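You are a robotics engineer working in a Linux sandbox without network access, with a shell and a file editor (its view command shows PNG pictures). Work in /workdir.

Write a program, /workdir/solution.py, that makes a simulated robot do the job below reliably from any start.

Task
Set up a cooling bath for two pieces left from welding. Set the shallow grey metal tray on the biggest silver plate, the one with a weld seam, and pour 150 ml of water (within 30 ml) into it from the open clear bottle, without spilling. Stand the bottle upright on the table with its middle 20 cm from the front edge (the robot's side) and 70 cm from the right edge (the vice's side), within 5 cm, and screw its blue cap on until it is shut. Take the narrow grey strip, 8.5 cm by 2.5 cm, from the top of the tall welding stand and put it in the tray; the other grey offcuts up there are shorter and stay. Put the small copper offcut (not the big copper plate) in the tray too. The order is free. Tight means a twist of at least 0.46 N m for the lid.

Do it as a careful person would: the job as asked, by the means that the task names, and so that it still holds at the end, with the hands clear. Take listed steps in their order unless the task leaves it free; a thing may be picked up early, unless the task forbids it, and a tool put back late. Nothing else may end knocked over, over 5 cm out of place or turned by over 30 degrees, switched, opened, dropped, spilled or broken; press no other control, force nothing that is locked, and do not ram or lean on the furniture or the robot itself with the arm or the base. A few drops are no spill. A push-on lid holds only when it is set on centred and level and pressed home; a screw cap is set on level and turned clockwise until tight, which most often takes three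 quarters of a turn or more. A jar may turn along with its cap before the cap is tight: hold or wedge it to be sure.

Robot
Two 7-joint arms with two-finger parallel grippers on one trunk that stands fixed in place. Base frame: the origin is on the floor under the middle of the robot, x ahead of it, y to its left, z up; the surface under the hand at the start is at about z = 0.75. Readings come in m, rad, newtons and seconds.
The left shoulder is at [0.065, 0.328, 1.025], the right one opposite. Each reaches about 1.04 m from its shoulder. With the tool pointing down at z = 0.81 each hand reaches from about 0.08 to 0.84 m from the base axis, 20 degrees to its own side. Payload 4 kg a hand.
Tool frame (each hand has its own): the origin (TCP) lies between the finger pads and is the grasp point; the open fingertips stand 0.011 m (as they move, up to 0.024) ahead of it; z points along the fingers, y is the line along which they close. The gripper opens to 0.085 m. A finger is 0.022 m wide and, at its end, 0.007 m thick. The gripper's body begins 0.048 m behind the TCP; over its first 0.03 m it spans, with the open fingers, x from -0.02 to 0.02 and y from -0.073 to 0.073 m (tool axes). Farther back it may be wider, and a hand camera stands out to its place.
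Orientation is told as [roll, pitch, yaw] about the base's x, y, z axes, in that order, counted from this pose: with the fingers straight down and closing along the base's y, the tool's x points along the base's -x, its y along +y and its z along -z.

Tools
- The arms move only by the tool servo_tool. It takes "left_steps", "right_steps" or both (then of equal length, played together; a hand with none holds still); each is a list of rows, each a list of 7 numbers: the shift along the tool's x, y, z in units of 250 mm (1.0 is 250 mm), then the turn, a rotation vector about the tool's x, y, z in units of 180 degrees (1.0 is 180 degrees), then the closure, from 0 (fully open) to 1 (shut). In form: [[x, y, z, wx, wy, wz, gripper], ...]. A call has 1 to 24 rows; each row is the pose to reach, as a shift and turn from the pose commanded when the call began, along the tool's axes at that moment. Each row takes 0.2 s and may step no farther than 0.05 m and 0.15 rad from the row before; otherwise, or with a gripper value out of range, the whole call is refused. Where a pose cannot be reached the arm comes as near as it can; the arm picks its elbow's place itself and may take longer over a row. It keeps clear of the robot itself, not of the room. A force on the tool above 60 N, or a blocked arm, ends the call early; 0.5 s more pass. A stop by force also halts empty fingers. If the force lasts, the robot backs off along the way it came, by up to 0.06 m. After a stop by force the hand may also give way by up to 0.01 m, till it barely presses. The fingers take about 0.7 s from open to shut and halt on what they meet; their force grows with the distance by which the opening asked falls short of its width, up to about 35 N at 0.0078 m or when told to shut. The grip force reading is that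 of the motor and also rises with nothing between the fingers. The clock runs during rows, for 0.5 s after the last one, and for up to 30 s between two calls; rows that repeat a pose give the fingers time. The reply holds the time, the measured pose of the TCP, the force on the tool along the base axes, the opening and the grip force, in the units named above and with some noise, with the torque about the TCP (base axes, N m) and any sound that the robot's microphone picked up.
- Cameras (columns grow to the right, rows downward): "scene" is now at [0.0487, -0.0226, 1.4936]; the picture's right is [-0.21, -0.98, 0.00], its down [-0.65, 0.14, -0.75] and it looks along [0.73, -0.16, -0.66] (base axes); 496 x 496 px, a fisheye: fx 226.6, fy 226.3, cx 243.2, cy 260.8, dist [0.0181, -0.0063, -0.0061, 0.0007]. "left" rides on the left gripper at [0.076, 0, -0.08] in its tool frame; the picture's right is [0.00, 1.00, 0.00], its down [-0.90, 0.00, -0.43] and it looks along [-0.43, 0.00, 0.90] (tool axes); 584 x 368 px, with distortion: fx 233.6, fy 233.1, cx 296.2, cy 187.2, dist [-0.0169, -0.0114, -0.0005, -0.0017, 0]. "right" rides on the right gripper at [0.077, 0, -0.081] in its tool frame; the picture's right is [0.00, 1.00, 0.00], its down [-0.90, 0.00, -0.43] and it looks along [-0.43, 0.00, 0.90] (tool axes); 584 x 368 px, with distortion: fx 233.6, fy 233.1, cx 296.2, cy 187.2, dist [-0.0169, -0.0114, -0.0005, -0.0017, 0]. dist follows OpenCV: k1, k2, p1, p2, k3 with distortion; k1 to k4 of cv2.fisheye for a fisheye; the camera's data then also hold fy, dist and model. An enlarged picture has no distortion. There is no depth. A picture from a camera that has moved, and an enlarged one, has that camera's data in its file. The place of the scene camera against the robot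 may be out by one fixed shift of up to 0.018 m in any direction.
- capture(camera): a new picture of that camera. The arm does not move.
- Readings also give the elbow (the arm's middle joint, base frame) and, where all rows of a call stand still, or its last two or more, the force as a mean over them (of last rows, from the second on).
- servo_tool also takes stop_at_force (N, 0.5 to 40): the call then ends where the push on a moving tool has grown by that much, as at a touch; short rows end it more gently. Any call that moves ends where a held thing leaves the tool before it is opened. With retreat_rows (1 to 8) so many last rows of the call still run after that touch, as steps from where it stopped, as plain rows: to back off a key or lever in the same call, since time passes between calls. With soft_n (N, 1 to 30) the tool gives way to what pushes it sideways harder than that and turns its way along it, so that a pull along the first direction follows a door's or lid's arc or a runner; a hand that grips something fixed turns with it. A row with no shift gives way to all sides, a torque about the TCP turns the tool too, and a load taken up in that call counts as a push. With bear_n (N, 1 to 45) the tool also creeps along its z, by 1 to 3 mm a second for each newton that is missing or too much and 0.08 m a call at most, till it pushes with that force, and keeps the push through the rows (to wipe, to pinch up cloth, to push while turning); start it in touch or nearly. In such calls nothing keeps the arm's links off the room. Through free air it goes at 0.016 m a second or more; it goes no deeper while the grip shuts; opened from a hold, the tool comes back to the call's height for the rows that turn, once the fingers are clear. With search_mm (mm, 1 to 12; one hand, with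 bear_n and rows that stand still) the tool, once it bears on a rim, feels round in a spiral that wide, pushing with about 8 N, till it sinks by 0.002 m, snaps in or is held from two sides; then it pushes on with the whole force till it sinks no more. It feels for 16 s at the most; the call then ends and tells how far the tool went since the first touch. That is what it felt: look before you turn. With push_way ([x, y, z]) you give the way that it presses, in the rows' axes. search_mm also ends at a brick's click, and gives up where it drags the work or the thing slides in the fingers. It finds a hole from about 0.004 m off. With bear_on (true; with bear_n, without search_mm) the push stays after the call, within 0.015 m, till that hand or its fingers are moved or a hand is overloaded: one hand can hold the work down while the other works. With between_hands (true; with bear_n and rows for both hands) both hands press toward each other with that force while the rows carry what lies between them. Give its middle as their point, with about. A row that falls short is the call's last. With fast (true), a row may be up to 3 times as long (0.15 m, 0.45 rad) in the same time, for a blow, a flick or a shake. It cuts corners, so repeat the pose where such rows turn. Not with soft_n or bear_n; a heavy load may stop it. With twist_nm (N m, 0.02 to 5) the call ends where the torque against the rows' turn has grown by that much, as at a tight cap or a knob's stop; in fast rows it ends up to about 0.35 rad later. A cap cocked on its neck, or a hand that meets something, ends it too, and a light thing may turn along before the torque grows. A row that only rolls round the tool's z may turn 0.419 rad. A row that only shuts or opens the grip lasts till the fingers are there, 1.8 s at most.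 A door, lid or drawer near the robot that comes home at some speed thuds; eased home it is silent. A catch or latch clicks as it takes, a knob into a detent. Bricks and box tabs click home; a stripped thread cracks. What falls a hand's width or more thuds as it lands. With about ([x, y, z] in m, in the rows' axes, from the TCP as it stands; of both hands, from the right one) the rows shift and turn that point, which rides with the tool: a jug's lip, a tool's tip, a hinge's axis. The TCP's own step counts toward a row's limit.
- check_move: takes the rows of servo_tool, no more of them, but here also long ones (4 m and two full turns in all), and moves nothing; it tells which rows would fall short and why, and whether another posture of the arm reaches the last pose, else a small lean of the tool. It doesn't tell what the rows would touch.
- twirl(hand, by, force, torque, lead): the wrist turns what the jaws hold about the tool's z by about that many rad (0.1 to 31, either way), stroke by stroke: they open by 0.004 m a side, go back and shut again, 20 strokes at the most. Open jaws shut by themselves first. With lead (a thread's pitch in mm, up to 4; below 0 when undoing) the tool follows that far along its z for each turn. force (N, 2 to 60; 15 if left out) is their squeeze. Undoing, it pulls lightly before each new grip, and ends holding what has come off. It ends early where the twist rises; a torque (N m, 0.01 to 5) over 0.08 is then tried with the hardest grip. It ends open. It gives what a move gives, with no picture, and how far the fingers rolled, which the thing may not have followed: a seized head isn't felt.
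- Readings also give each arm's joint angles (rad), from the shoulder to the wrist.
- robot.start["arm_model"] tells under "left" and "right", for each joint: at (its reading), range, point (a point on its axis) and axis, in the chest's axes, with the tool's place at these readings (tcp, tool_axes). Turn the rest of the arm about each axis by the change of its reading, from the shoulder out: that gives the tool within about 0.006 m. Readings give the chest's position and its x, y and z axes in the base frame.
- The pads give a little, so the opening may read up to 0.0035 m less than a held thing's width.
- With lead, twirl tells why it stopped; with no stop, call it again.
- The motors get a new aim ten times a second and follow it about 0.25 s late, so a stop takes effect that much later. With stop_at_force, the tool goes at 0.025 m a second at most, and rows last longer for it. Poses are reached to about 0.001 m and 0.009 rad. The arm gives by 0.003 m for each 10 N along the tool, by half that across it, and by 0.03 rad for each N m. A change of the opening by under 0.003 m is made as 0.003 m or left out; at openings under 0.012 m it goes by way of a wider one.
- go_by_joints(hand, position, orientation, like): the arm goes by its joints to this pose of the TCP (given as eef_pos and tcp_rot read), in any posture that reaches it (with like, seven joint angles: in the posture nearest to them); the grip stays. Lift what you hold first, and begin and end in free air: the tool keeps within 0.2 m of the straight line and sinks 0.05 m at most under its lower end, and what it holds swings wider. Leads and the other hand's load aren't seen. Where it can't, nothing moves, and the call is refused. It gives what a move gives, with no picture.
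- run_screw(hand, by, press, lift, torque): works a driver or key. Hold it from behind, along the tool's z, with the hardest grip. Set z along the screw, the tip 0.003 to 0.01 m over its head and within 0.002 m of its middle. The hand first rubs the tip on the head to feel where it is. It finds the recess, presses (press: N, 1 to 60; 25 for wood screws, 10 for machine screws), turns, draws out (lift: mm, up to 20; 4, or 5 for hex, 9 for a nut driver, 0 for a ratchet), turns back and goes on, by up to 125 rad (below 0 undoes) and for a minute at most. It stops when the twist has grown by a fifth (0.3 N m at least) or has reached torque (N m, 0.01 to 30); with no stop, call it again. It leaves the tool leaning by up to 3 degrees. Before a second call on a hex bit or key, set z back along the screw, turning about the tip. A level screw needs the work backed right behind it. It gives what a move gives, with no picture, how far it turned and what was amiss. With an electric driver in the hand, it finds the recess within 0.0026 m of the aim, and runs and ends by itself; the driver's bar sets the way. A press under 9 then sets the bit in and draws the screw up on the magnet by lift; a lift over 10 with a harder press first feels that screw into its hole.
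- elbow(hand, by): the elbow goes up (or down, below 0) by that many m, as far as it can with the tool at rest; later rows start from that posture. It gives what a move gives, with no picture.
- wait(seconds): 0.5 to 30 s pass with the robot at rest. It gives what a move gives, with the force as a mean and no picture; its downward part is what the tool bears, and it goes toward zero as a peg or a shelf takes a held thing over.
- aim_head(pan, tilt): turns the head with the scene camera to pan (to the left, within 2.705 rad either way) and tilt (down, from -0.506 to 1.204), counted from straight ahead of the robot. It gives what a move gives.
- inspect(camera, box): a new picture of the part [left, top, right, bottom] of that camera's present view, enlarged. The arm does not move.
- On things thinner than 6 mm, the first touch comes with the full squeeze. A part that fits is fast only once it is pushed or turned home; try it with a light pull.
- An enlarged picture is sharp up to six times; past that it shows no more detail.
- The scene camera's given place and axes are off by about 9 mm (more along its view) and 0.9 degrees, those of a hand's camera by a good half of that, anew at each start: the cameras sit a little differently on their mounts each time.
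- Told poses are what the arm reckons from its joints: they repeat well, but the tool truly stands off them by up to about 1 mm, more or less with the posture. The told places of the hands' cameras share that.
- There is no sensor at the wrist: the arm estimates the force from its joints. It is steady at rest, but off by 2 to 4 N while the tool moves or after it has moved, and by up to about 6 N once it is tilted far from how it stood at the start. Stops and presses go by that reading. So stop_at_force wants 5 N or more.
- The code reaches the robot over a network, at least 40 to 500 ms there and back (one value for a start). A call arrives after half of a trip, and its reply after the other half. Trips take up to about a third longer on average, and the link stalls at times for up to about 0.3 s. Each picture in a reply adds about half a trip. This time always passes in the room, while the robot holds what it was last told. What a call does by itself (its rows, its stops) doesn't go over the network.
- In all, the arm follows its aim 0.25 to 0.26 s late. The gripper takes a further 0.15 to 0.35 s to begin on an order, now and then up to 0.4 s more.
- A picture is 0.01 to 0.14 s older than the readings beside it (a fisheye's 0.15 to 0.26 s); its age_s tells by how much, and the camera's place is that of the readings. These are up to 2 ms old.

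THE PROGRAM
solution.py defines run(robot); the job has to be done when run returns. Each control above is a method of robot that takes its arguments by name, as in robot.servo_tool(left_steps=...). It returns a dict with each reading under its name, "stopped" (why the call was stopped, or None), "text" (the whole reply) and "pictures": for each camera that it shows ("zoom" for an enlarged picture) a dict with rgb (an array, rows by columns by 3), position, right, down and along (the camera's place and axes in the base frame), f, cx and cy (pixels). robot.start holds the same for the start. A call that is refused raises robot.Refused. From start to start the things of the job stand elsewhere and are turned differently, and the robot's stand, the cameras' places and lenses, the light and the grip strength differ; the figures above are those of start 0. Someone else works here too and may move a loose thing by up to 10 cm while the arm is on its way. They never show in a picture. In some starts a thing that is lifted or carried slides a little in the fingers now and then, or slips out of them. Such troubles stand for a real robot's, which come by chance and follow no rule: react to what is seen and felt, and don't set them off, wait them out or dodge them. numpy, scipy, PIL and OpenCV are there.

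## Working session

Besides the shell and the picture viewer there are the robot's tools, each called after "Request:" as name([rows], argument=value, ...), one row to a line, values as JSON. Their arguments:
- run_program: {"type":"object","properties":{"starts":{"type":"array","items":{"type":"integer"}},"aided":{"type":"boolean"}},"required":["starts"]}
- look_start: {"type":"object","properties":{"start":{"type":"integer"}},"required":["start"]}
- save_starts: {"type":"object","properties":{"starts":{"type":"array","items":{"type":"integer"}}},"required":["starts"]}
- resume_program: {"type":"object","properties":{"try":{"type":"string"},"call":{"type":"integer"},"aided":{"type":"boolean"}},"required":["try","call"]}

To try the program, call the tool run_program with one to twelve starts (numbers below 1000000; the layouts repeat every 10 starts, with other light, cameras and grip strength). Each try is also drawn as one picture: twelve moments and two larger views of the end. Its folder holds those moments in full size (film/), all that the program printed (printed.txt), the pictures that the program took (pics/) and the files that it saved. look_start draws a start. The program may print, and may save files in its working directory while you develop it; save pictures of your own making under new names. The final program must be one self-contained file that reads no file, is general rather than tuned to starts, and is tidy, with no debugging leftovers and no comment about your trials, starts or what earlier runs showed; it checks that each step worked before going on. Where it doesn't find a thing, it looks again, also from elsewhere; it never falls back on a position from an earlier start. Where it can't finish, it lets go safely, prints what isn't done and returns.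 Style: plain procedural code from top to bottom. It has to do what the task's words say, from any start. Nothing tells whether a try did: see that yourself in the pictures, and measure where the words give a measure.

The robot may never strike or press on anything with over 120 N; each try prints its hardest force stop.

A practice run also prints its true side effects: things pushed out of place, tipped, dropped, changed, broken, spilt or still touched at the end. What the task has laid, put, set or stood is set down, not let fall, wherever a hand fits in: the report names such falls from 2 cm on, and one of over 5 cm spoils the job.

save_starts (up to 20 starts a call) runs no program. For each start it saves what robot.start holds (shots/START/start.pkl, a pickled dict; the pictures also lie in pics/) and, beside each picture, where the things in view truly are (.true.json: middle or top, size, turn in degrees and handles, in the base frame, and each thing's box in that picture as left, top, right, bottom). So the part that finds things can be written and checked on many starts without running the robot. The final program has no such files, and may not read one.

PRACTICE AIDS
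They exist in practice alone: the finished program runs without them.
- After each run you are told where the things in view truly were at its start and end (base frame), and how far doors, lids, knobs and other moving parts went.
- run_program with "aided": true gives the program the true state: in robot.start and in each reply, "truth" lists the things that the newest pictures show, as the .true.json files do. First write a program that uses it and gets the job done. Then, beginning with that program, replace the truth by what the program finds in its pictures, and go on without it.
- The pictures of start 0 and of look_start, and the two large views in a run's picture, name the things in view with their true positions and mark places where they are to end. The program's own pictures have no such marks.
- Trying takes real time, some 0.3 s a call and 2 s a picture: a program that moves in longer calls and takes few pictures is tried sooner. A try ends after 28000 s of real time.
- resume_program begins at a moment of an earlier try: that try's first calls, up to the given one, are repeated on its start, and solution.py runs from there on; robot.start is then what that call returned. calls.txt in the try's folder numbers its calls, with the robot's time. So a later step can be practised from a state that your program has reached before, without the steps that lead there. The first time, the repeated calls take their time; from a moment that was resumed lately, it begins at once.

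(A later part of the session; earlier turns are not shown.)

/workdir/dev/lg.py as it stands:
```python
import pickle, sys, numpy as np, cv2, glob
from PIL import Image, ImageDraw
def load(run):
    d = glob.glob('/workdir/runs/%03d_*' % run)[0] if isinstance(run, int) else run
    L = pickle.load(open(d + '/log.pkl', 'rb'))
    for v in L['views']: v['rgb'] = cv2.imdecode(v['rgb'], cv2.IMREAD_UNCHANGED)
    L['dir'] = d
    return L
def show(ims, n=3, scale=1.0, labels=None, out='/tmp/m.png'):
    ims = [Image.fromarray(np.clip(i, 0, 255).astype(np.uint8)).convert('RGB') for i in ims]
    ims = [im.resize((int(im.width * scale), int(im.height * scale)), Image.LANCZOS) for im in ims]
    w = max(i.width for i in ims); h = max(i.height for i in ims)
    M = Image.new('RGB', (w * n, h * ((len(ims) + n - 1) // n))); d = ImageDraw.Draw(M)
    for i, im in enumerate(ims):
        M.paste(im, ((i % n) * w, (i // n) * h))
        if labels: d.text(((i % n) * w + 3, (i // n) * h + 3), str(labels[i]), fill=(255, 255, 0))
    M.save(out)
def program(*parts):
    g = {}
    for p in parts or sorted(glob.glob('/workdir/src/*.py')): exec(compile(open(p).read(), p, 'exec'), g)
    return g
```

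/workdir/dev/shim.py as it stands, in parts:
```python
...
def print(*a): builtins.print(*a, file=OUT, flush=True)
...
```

View /tmp/m.png

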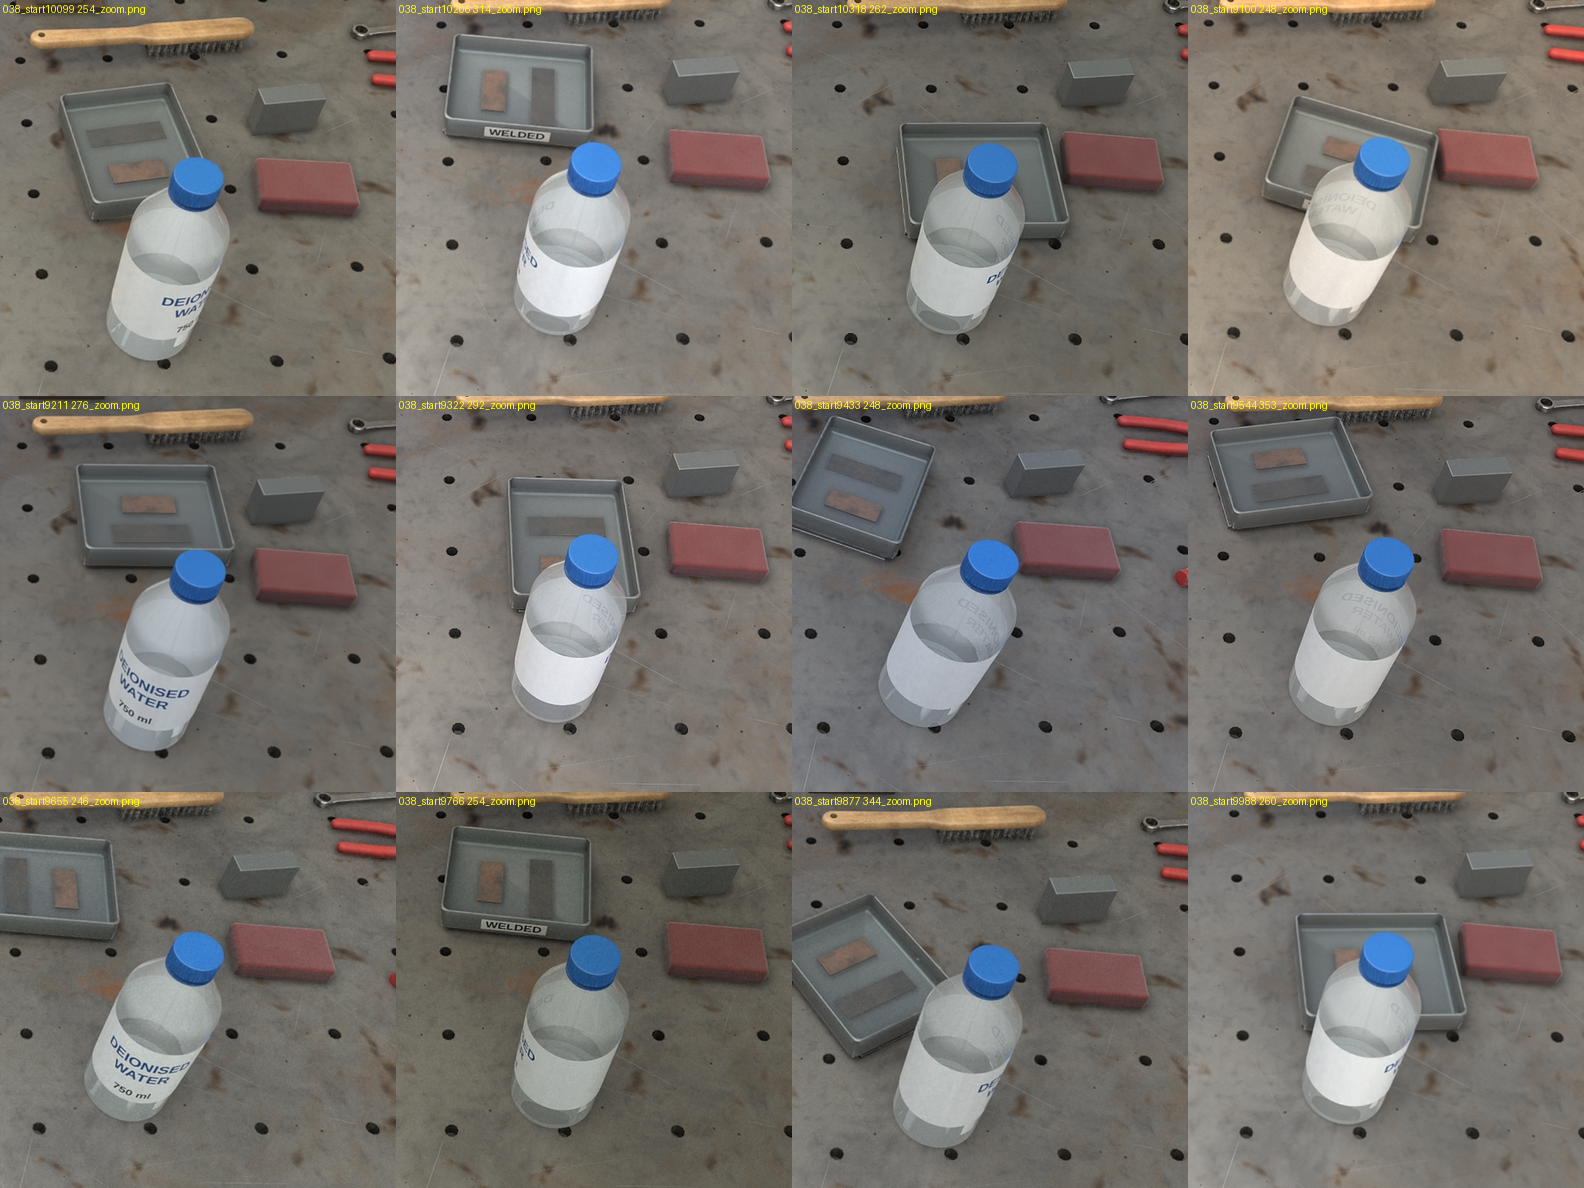

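```bash
cd /workdir && export OMP_NUM_THREADS=1 && cat dev/vrun.py; ls dev; for s in 9100 9211 9322 9544 9877 10206 9988 10318 10099 9766; do echo "== $s"; awk '{printf "%s", ($4=="servo_tool")?"s":($4=="capture")?"C":($4=="inspect")?"Z":($4=="wait")?"w":($4=="elbow")?"e":($4=="go_by_joints")?"J":($4=="twirl")?"T":"?"}' runs/038_start$s/calls.txt; echo; done; head -3 runs/038_start9100/calls.txt
```

```text
"""All the hand pictures of an unaided run: python dev/vrun.py folder first last"""
import sys, json, glob; sys.path.insert(0,'/workdir/dev')
from vt import *
d='/workdir/runs/'+sys.argv[1]; lo,hi=int(sys.argv[2]),int(sys.argv[3])
ps=[p for p in sorted(glob.glob(d+'/pics/*.png')) if lo<=int(p.split('/')[-1][:3])<=hi and p.endswith(('left.png','right.png'))]
ims=[np.array(Image.open(p).convert('RGB')) for p in ps]
labs=[p.split('/')[-1][:5]+' '+str(np.round(json.load(open(p[:-3]+'json'))['position'],2)) for p in ps]
show(ims,5,0.52,labs)
arms.py
base.py
build.sh
cam.py
e1.py
ev.sh
fake.py
fake_extra.py
fallen.py
kin.py
lg.py
mont.py
p2.py
p3.py
p4.py
proto.py
replay.py
shim.py
slides.py
test_cap.py
test_drop.py
test_pieces.py
test_pinch.py
test_place.py
test_repick.py
test_short.py
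test_spill.py
test_unfold.py
tray_eval.py
tray_set.py
vconfirm.py
vend.py
vfind.py
vlevel.py
vmap.py
vml.py
vml2.py
voff.py
vring.py
vrun.py
vstand.py
vt.py
vtray.py
== 9100
sJssJs?CCCZZsCsCsCssCsCsCssZsZZZssCZssssssZssCZssssCZsZZssCZssssssZsCZssssCZssZZssCZssssZssssssCZsZssssZsZsZsZsZssCsCsCZswCZswCZswCZsCsswssZswCZswCZswCZsCssswssZswCZswCZswCZsZsCsswZsssZssZssCZssssssssssssTssssssssZ
== 9211
sJssJs?CCCZZsCsCsCssCsCsCssZsZZZssCZssssssZsssZZsCZsZZssCZssssssZsCZssssCZsesJsZZssCZssssssZsCZssssCZsZZssCZssssZssssssCZsZssssZsZsZsZsZssCsCsCsCZswCZswCZswCZsCssswssZswCZswCZswCZsCssswssZswCZswCZswCZsZsCsswZsssZssZssCZssssssssssssTssssssssZ
== 9322
sJssJs?CCCZZsCsCsCssCsCsCssZsZZZssCZssssssZsssCZssssCZsZZssCZssssssZssssZZsCZsZZssCZssssssZsCZssssCZsZZssCZssssZsssssssCZsZssssZsZsZsZsZssCsCsCsCsCsCsCsswZssCsCsCZswCZswCZswCZsCssswssZswCZswCZswCZsCssswssZswCZswCZswCZsZsCsswZsssZssZssCZsssssssssTssssssssZ
== 9544
sJssJs?CCCZZsCsCsCssCsCsCssZsZZZssCZssssssZssCZssssCZssJsZZssCZssssssZssCZssssCZsZZssCZssssZsssssssCZsZssssZsZsZsZsZssCsCsCsCsCsCsCsswZssCsCsCZswCZswCZswCZsCssswssZswCZswCZswCZswCZswCZswCZsZswCZswCZswCZssswZssCsCsCZswCZswCZswCZsCssswsseZswCZswCZswCZssCsswZssCsCsCZswCZswCZswCZsZsCsswZsssZssZssCZsssssssssTssssssssZ
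== 9877
sJssJs?CCCZZsCsCsCssCsCsCssZsZZZssCZssssssZsssZZsCZsZZssCZsssssssZsCZssssCZssJsZZsssCZssssssZssssZZsCZsZZsssCZssssssZsCZssssCZsZZssCZssssZssssssCZsZssssZsZsZsZsZssCsCsCsCsCsCsswZssCsCsCZswCZswCZswCZssCsswZssCsCsCZswCZswCZswCZsCsswssZswCZswCZswCZsCsswssZswCZswCZswCZsZsCsswZsssZssZssCZssssssssssTssssssssZ
== 10206
sJssJs?CCCZZsCsCsCssCsCsCssZsZZZssCZssssssZssCZssssCZssJsZZssCZsssssssZZssCZZZssCZssssssZsCZssssCZsZZsssCZssssZsssssssCZsZssssZsZsZsZsZssCsCsCsCZswCZswCZswCZsCsswssZswCZswCZswCZsCssswsssCsswZssCsCsCsCZswCZswCZswCZssCsswZssCsCsCZswCZswCZswCZsZsCsswZsssZssZssCZsssssssssTssssssssZ
== 9988
sJssJs?CCCZZsCsCsCssCsCsCssZsZZZssCZssssssZssCZssssCZsesJsZZssCZssssssZssCZssssCZsesJsZZssCZssssZssssssCZsZssssZsZsZsZsZssCsCsCsCZswCZswCZswCZsCssswssZswCZswCZswCZsCssswssZswCZswCZswCZsZsCsswZsssZssZssCZssssssssssssTssssssssZ
== 10318
sJssJs?CCCZZsCsCsCssCsCsCssZsZZZssCZssssssZssCZssssCZssJsZZssCZssssssZssCZssssCZsesweweJsZZssCZssssZssssssCZsZssssZsZsZsZsZssCsCsCsCZswCZswCZswCZsCsswssZswCZswCZswCZsCsswssZswCZswCZswCZsZsCsswZsssZssZssCZssssssssssssTssssssssZ
== 10099
sJssJs?CCCZZsCsCsCssCsCsCssZsZZZssCZssssssZssCZssssCZssJsZZsssCZssssssZsCZssssCZssZZssCZssssZssssssCZsZssssZsZsZsZsZssCsCsCsCZswCZswCZswCZsCsswssZswCZswCZswCZsCssswssZswCZswCZswCZsZsCsswZsssZssZssCZsssssssssssTssssssssZ
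== 9766
sJssJs?CCCZZsCsCsCssCsCsCssZsZZZssCZssssssZsssCZssssCZssJsZZssCZssssssZsCZssssCZsZZsssCZssssZssssssCZsZssssZsZsZsZsZssCsCsCsCZswCZswCZswCZsCsswssZswCZswCZswCZsCssswssZswCZswCZswCZsZsCsswZsssZssZssCZssssssssssTssssssssZ
1 2.3 s servo_tool
2 12.0 s go_by_joints
3 13.7 s servo_tool
```

```bash
cd /workdir && export OMP_NUM_THREADS=1 && cat > /tmp/v6.py <<'E'
import sys, json, glob; sys.path.insert(0,'/workdir/dev')
from vt import *
ims=[];labs=[]
for s,lo,hi in [(9211,40,110),(9322,40,125),(9877,40,150),(10206,60,125)]:
    d='/workdir/runs/038_start%d'%s
    ps=[p for p in sorted(glob.glob(d+'/pics/*.png')) if lo<=int(p.split('/')[-1][:3])<=hi and p.endswith(('left.png','right.png'))]
    for p in ps:
        ims.append(np.array(Image.open(p).convert('RGB'))); labs.append('%d %s'%(s,p.split('/')[-1][:5])+' '+str(np.round(json.load(open(p[:-3]+'json'))['position'],2)))
print(len(ims))
show(ims,6,0.5,labs)
E
python /tmp/v6.py
```

```text
31
```

View /tmp/m.png

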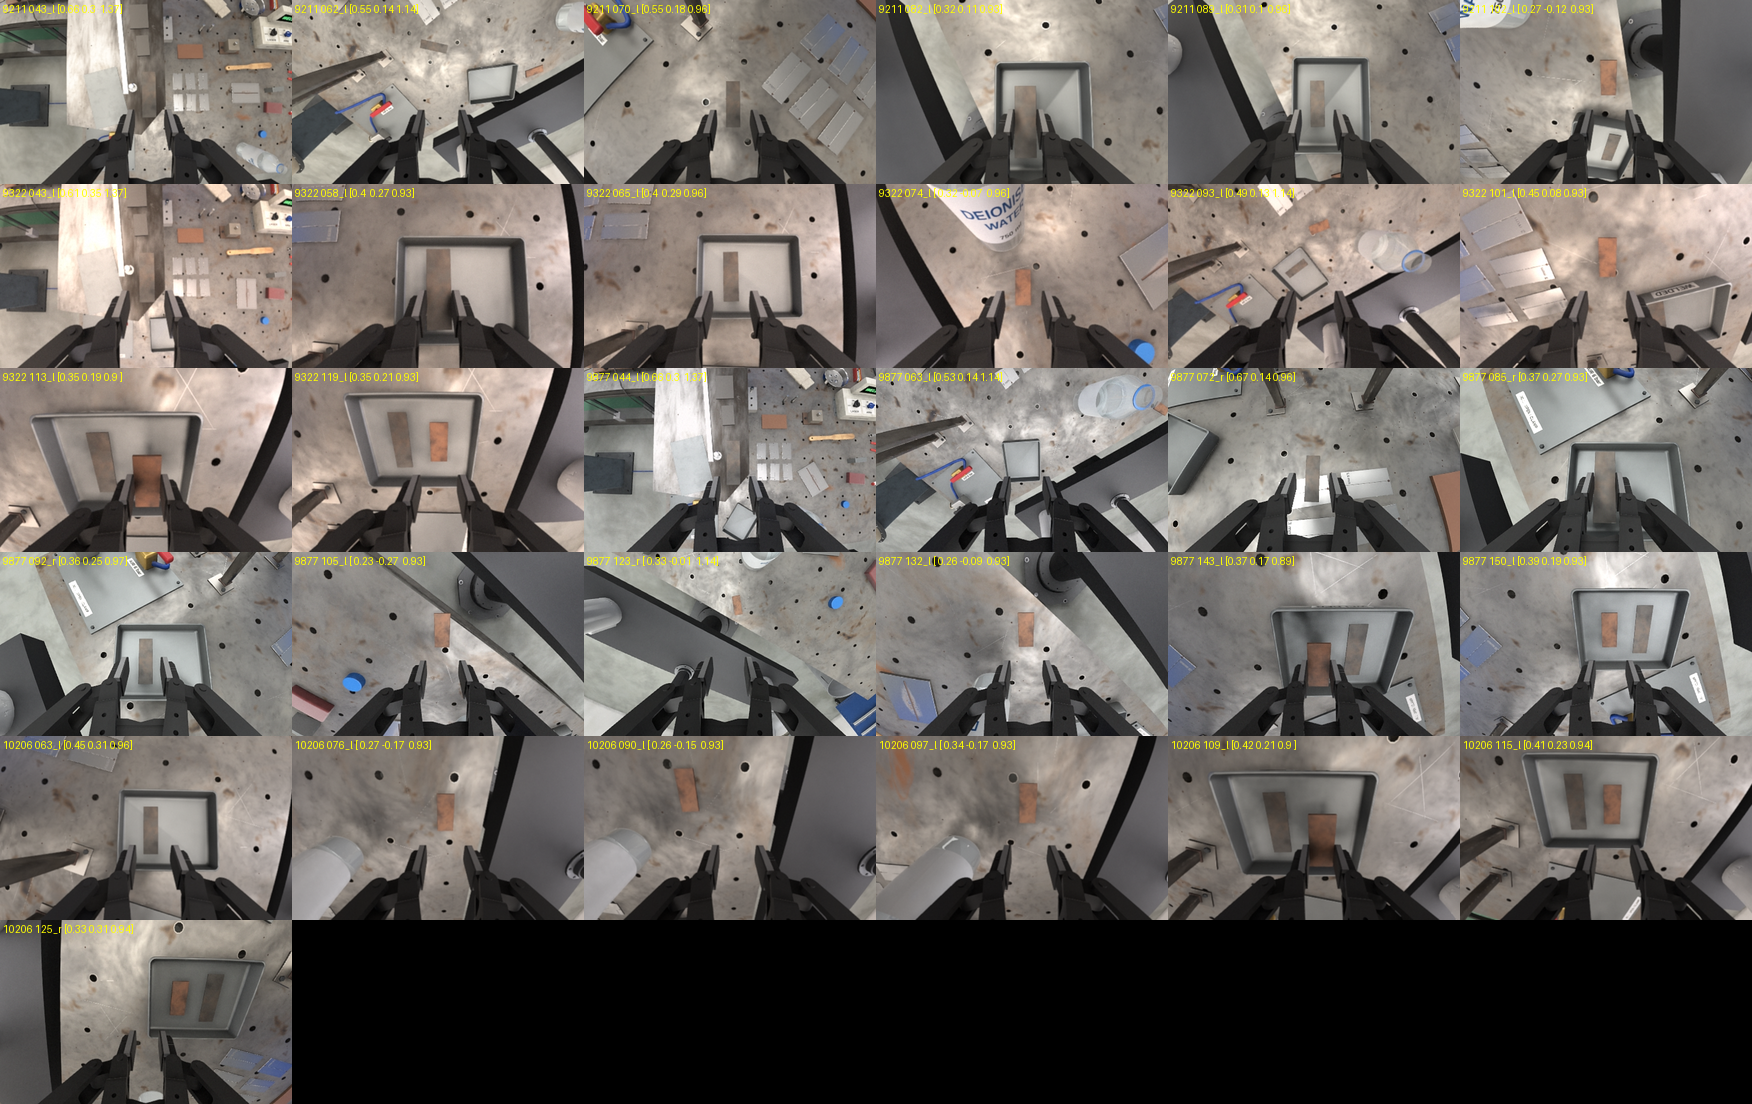

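```bash
cd /workdir && export OMP_NUM_THREADS=1 && cat > /tmp/v7.py <<'E'
import sys, json, glob; sys.path.insert(0,'/workdir/dev')
from vt import *
ims=[];labs=[]
for s in (9988,10318):
    d='/workdir/runs/038_start%d'%s
    ps=[p for p in sorted(glob.glob(d+'/pics/*.png')) if p.endswith('zoom.png')]
    sel=[]
    for p in ps:
        j=json.load(open(p[:-3]+'json'))
        if j['position'][2]>1.4: sel.append(p)
    for p in sel[-5:-1]:
        ims.append(np.array(Image.open(p).convert('RGB'))); labs.append('%d %s'%(s,p.split('/')[-1]))
show(ims,4,0.8,labs)
E
python /tmp/v7.py; python - <<'E'
import numpy as np
# table middle -> goal: front edge = middle x - 0.745, right edge = middle y - 0.775 (checked below against the program's own constants)
rows={9100:((.947,-.126),(.404,-.195)),9211:((.997,-.126),(.447,-.199)),9322:((.947,-.076),(.402,-.147)),9433:((.947,-.176),(.396,-.252)),9544:((.947,-.126),(.404,-.198)),9655:((.947,-.176),(.403,-.243)),9766:((.947,-.076),(.398,-.151)),9877:((.997,-.126),(.452,-.2)),9988:((.947,-.076),(.404,-.148)),10099:((.997,-.126),(.449,-.2)),10206:((.947,-.076),(.4,-.15)),10318:((.947,-.076),(.4,-.149))}
import json,glob
t=json.load(open(sorted(glob.glob('/workdir/shots/0/pics/*scene.true.json'))[0]))
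tab=[x for x in (t if isinstance(t,list) else t.get('things',t.get('truth'))) if 'table' in str(x.get('name'))][0]
print(tab)
for s,(m,b) in rows.items(): print(s, np.round(np.array(b)-np.array(m),3))
E
```

```text
{'name': 'welding table', 'centre': [0.947, -0.126, 0.375], 'size': [1.547, 1.493, 0.75], 'yaw': -90.0, 'tilt': 0, 'foot_top_z': [0.0, 0.75], 'box': [31, 199, 422, 425]}
9100 [-0.543 -0.069]
9211 [-0.55  -0.073]
9322 [-0.545 -0.071]
9433 [-0.551 -0.076]
9544 [-0.543 -0.072]
9655 [-0.544 -0.067]
9766 [-0.549 -0.075]
9877 [-0.545 -0.074]
9988 [-0.543 -0.072]
10099 [-0.548 -0.074]
10206 [-0.547 -0.074]
10318 [-0.547 -0.073]
```

View /tmp/m.png

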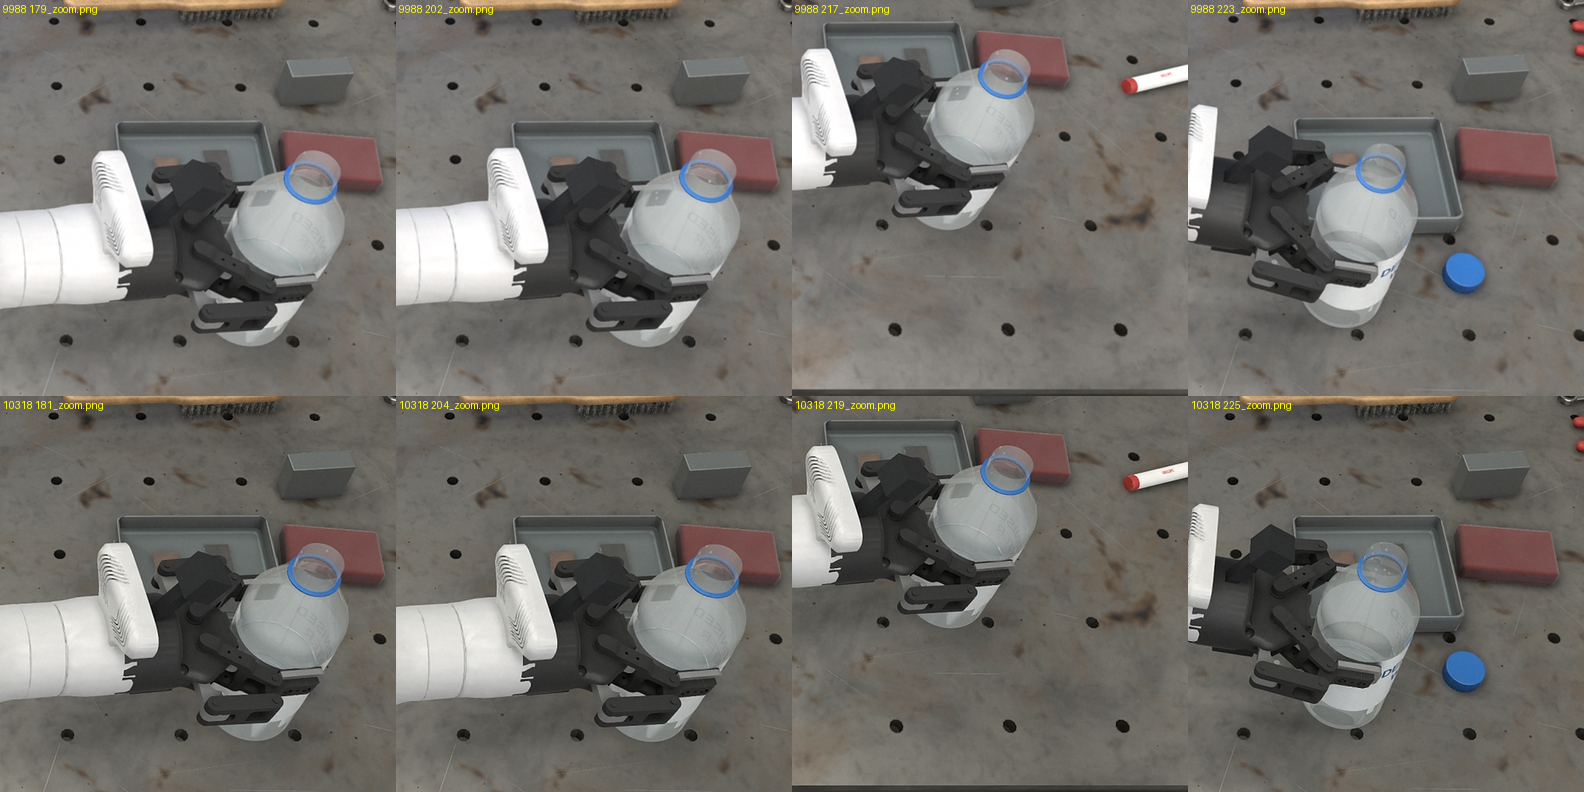

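```bash
cd /workdir && cmp solution.py runs/038_start9100/solution.py && cmp solution.py /tmp/final_v5.py && echo identical; grep -nE "open\(|truth|pickle|np\.load|imread|imwrite|\.save" solution.py; grep -n "print(" solution.py; tail -14 solution.py
```

```text
identical
1856:            print('The %s hand could not be taken clear: %s.' % (hand, trouble))
1871:    print('\n'.join(undone))
def run(robot):
    world.clear()
    state.clear()
    state.update({'robot': robot, 'now': dict(robot.start), 'closure': {hand: 0.0 for hand in HANDS},
                  'held': {hand: None for hand in HANDS}, 'load': {hand: np.zeros((0, 4)) for hand in HANDS},
                  'plain view': {}, 'mount fix': {camera: np.zeros(6) for camera in (*HANDS, 'scene')},
                  'neck aside': [], 'capped': False, 'tried': set()})
    if not work_through(('finding the table, the bottle, the tray and the plate, and so the whole job', survey)):
        return
    tray_step = ('setting the tray on the welded plate', move_tray)
    work_through(('putting the strip in the tray', fetch_piece, 'strip'),
                 ('putting the copper offcut in the tray', fetch_piece, 'copper'), tray_step)
    work_through(tray_step, ('pouring the water', pour))
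    work_through(('screwing the cap on', screw_cap_on), ('standing the bottle at its place', place_bottle))
```

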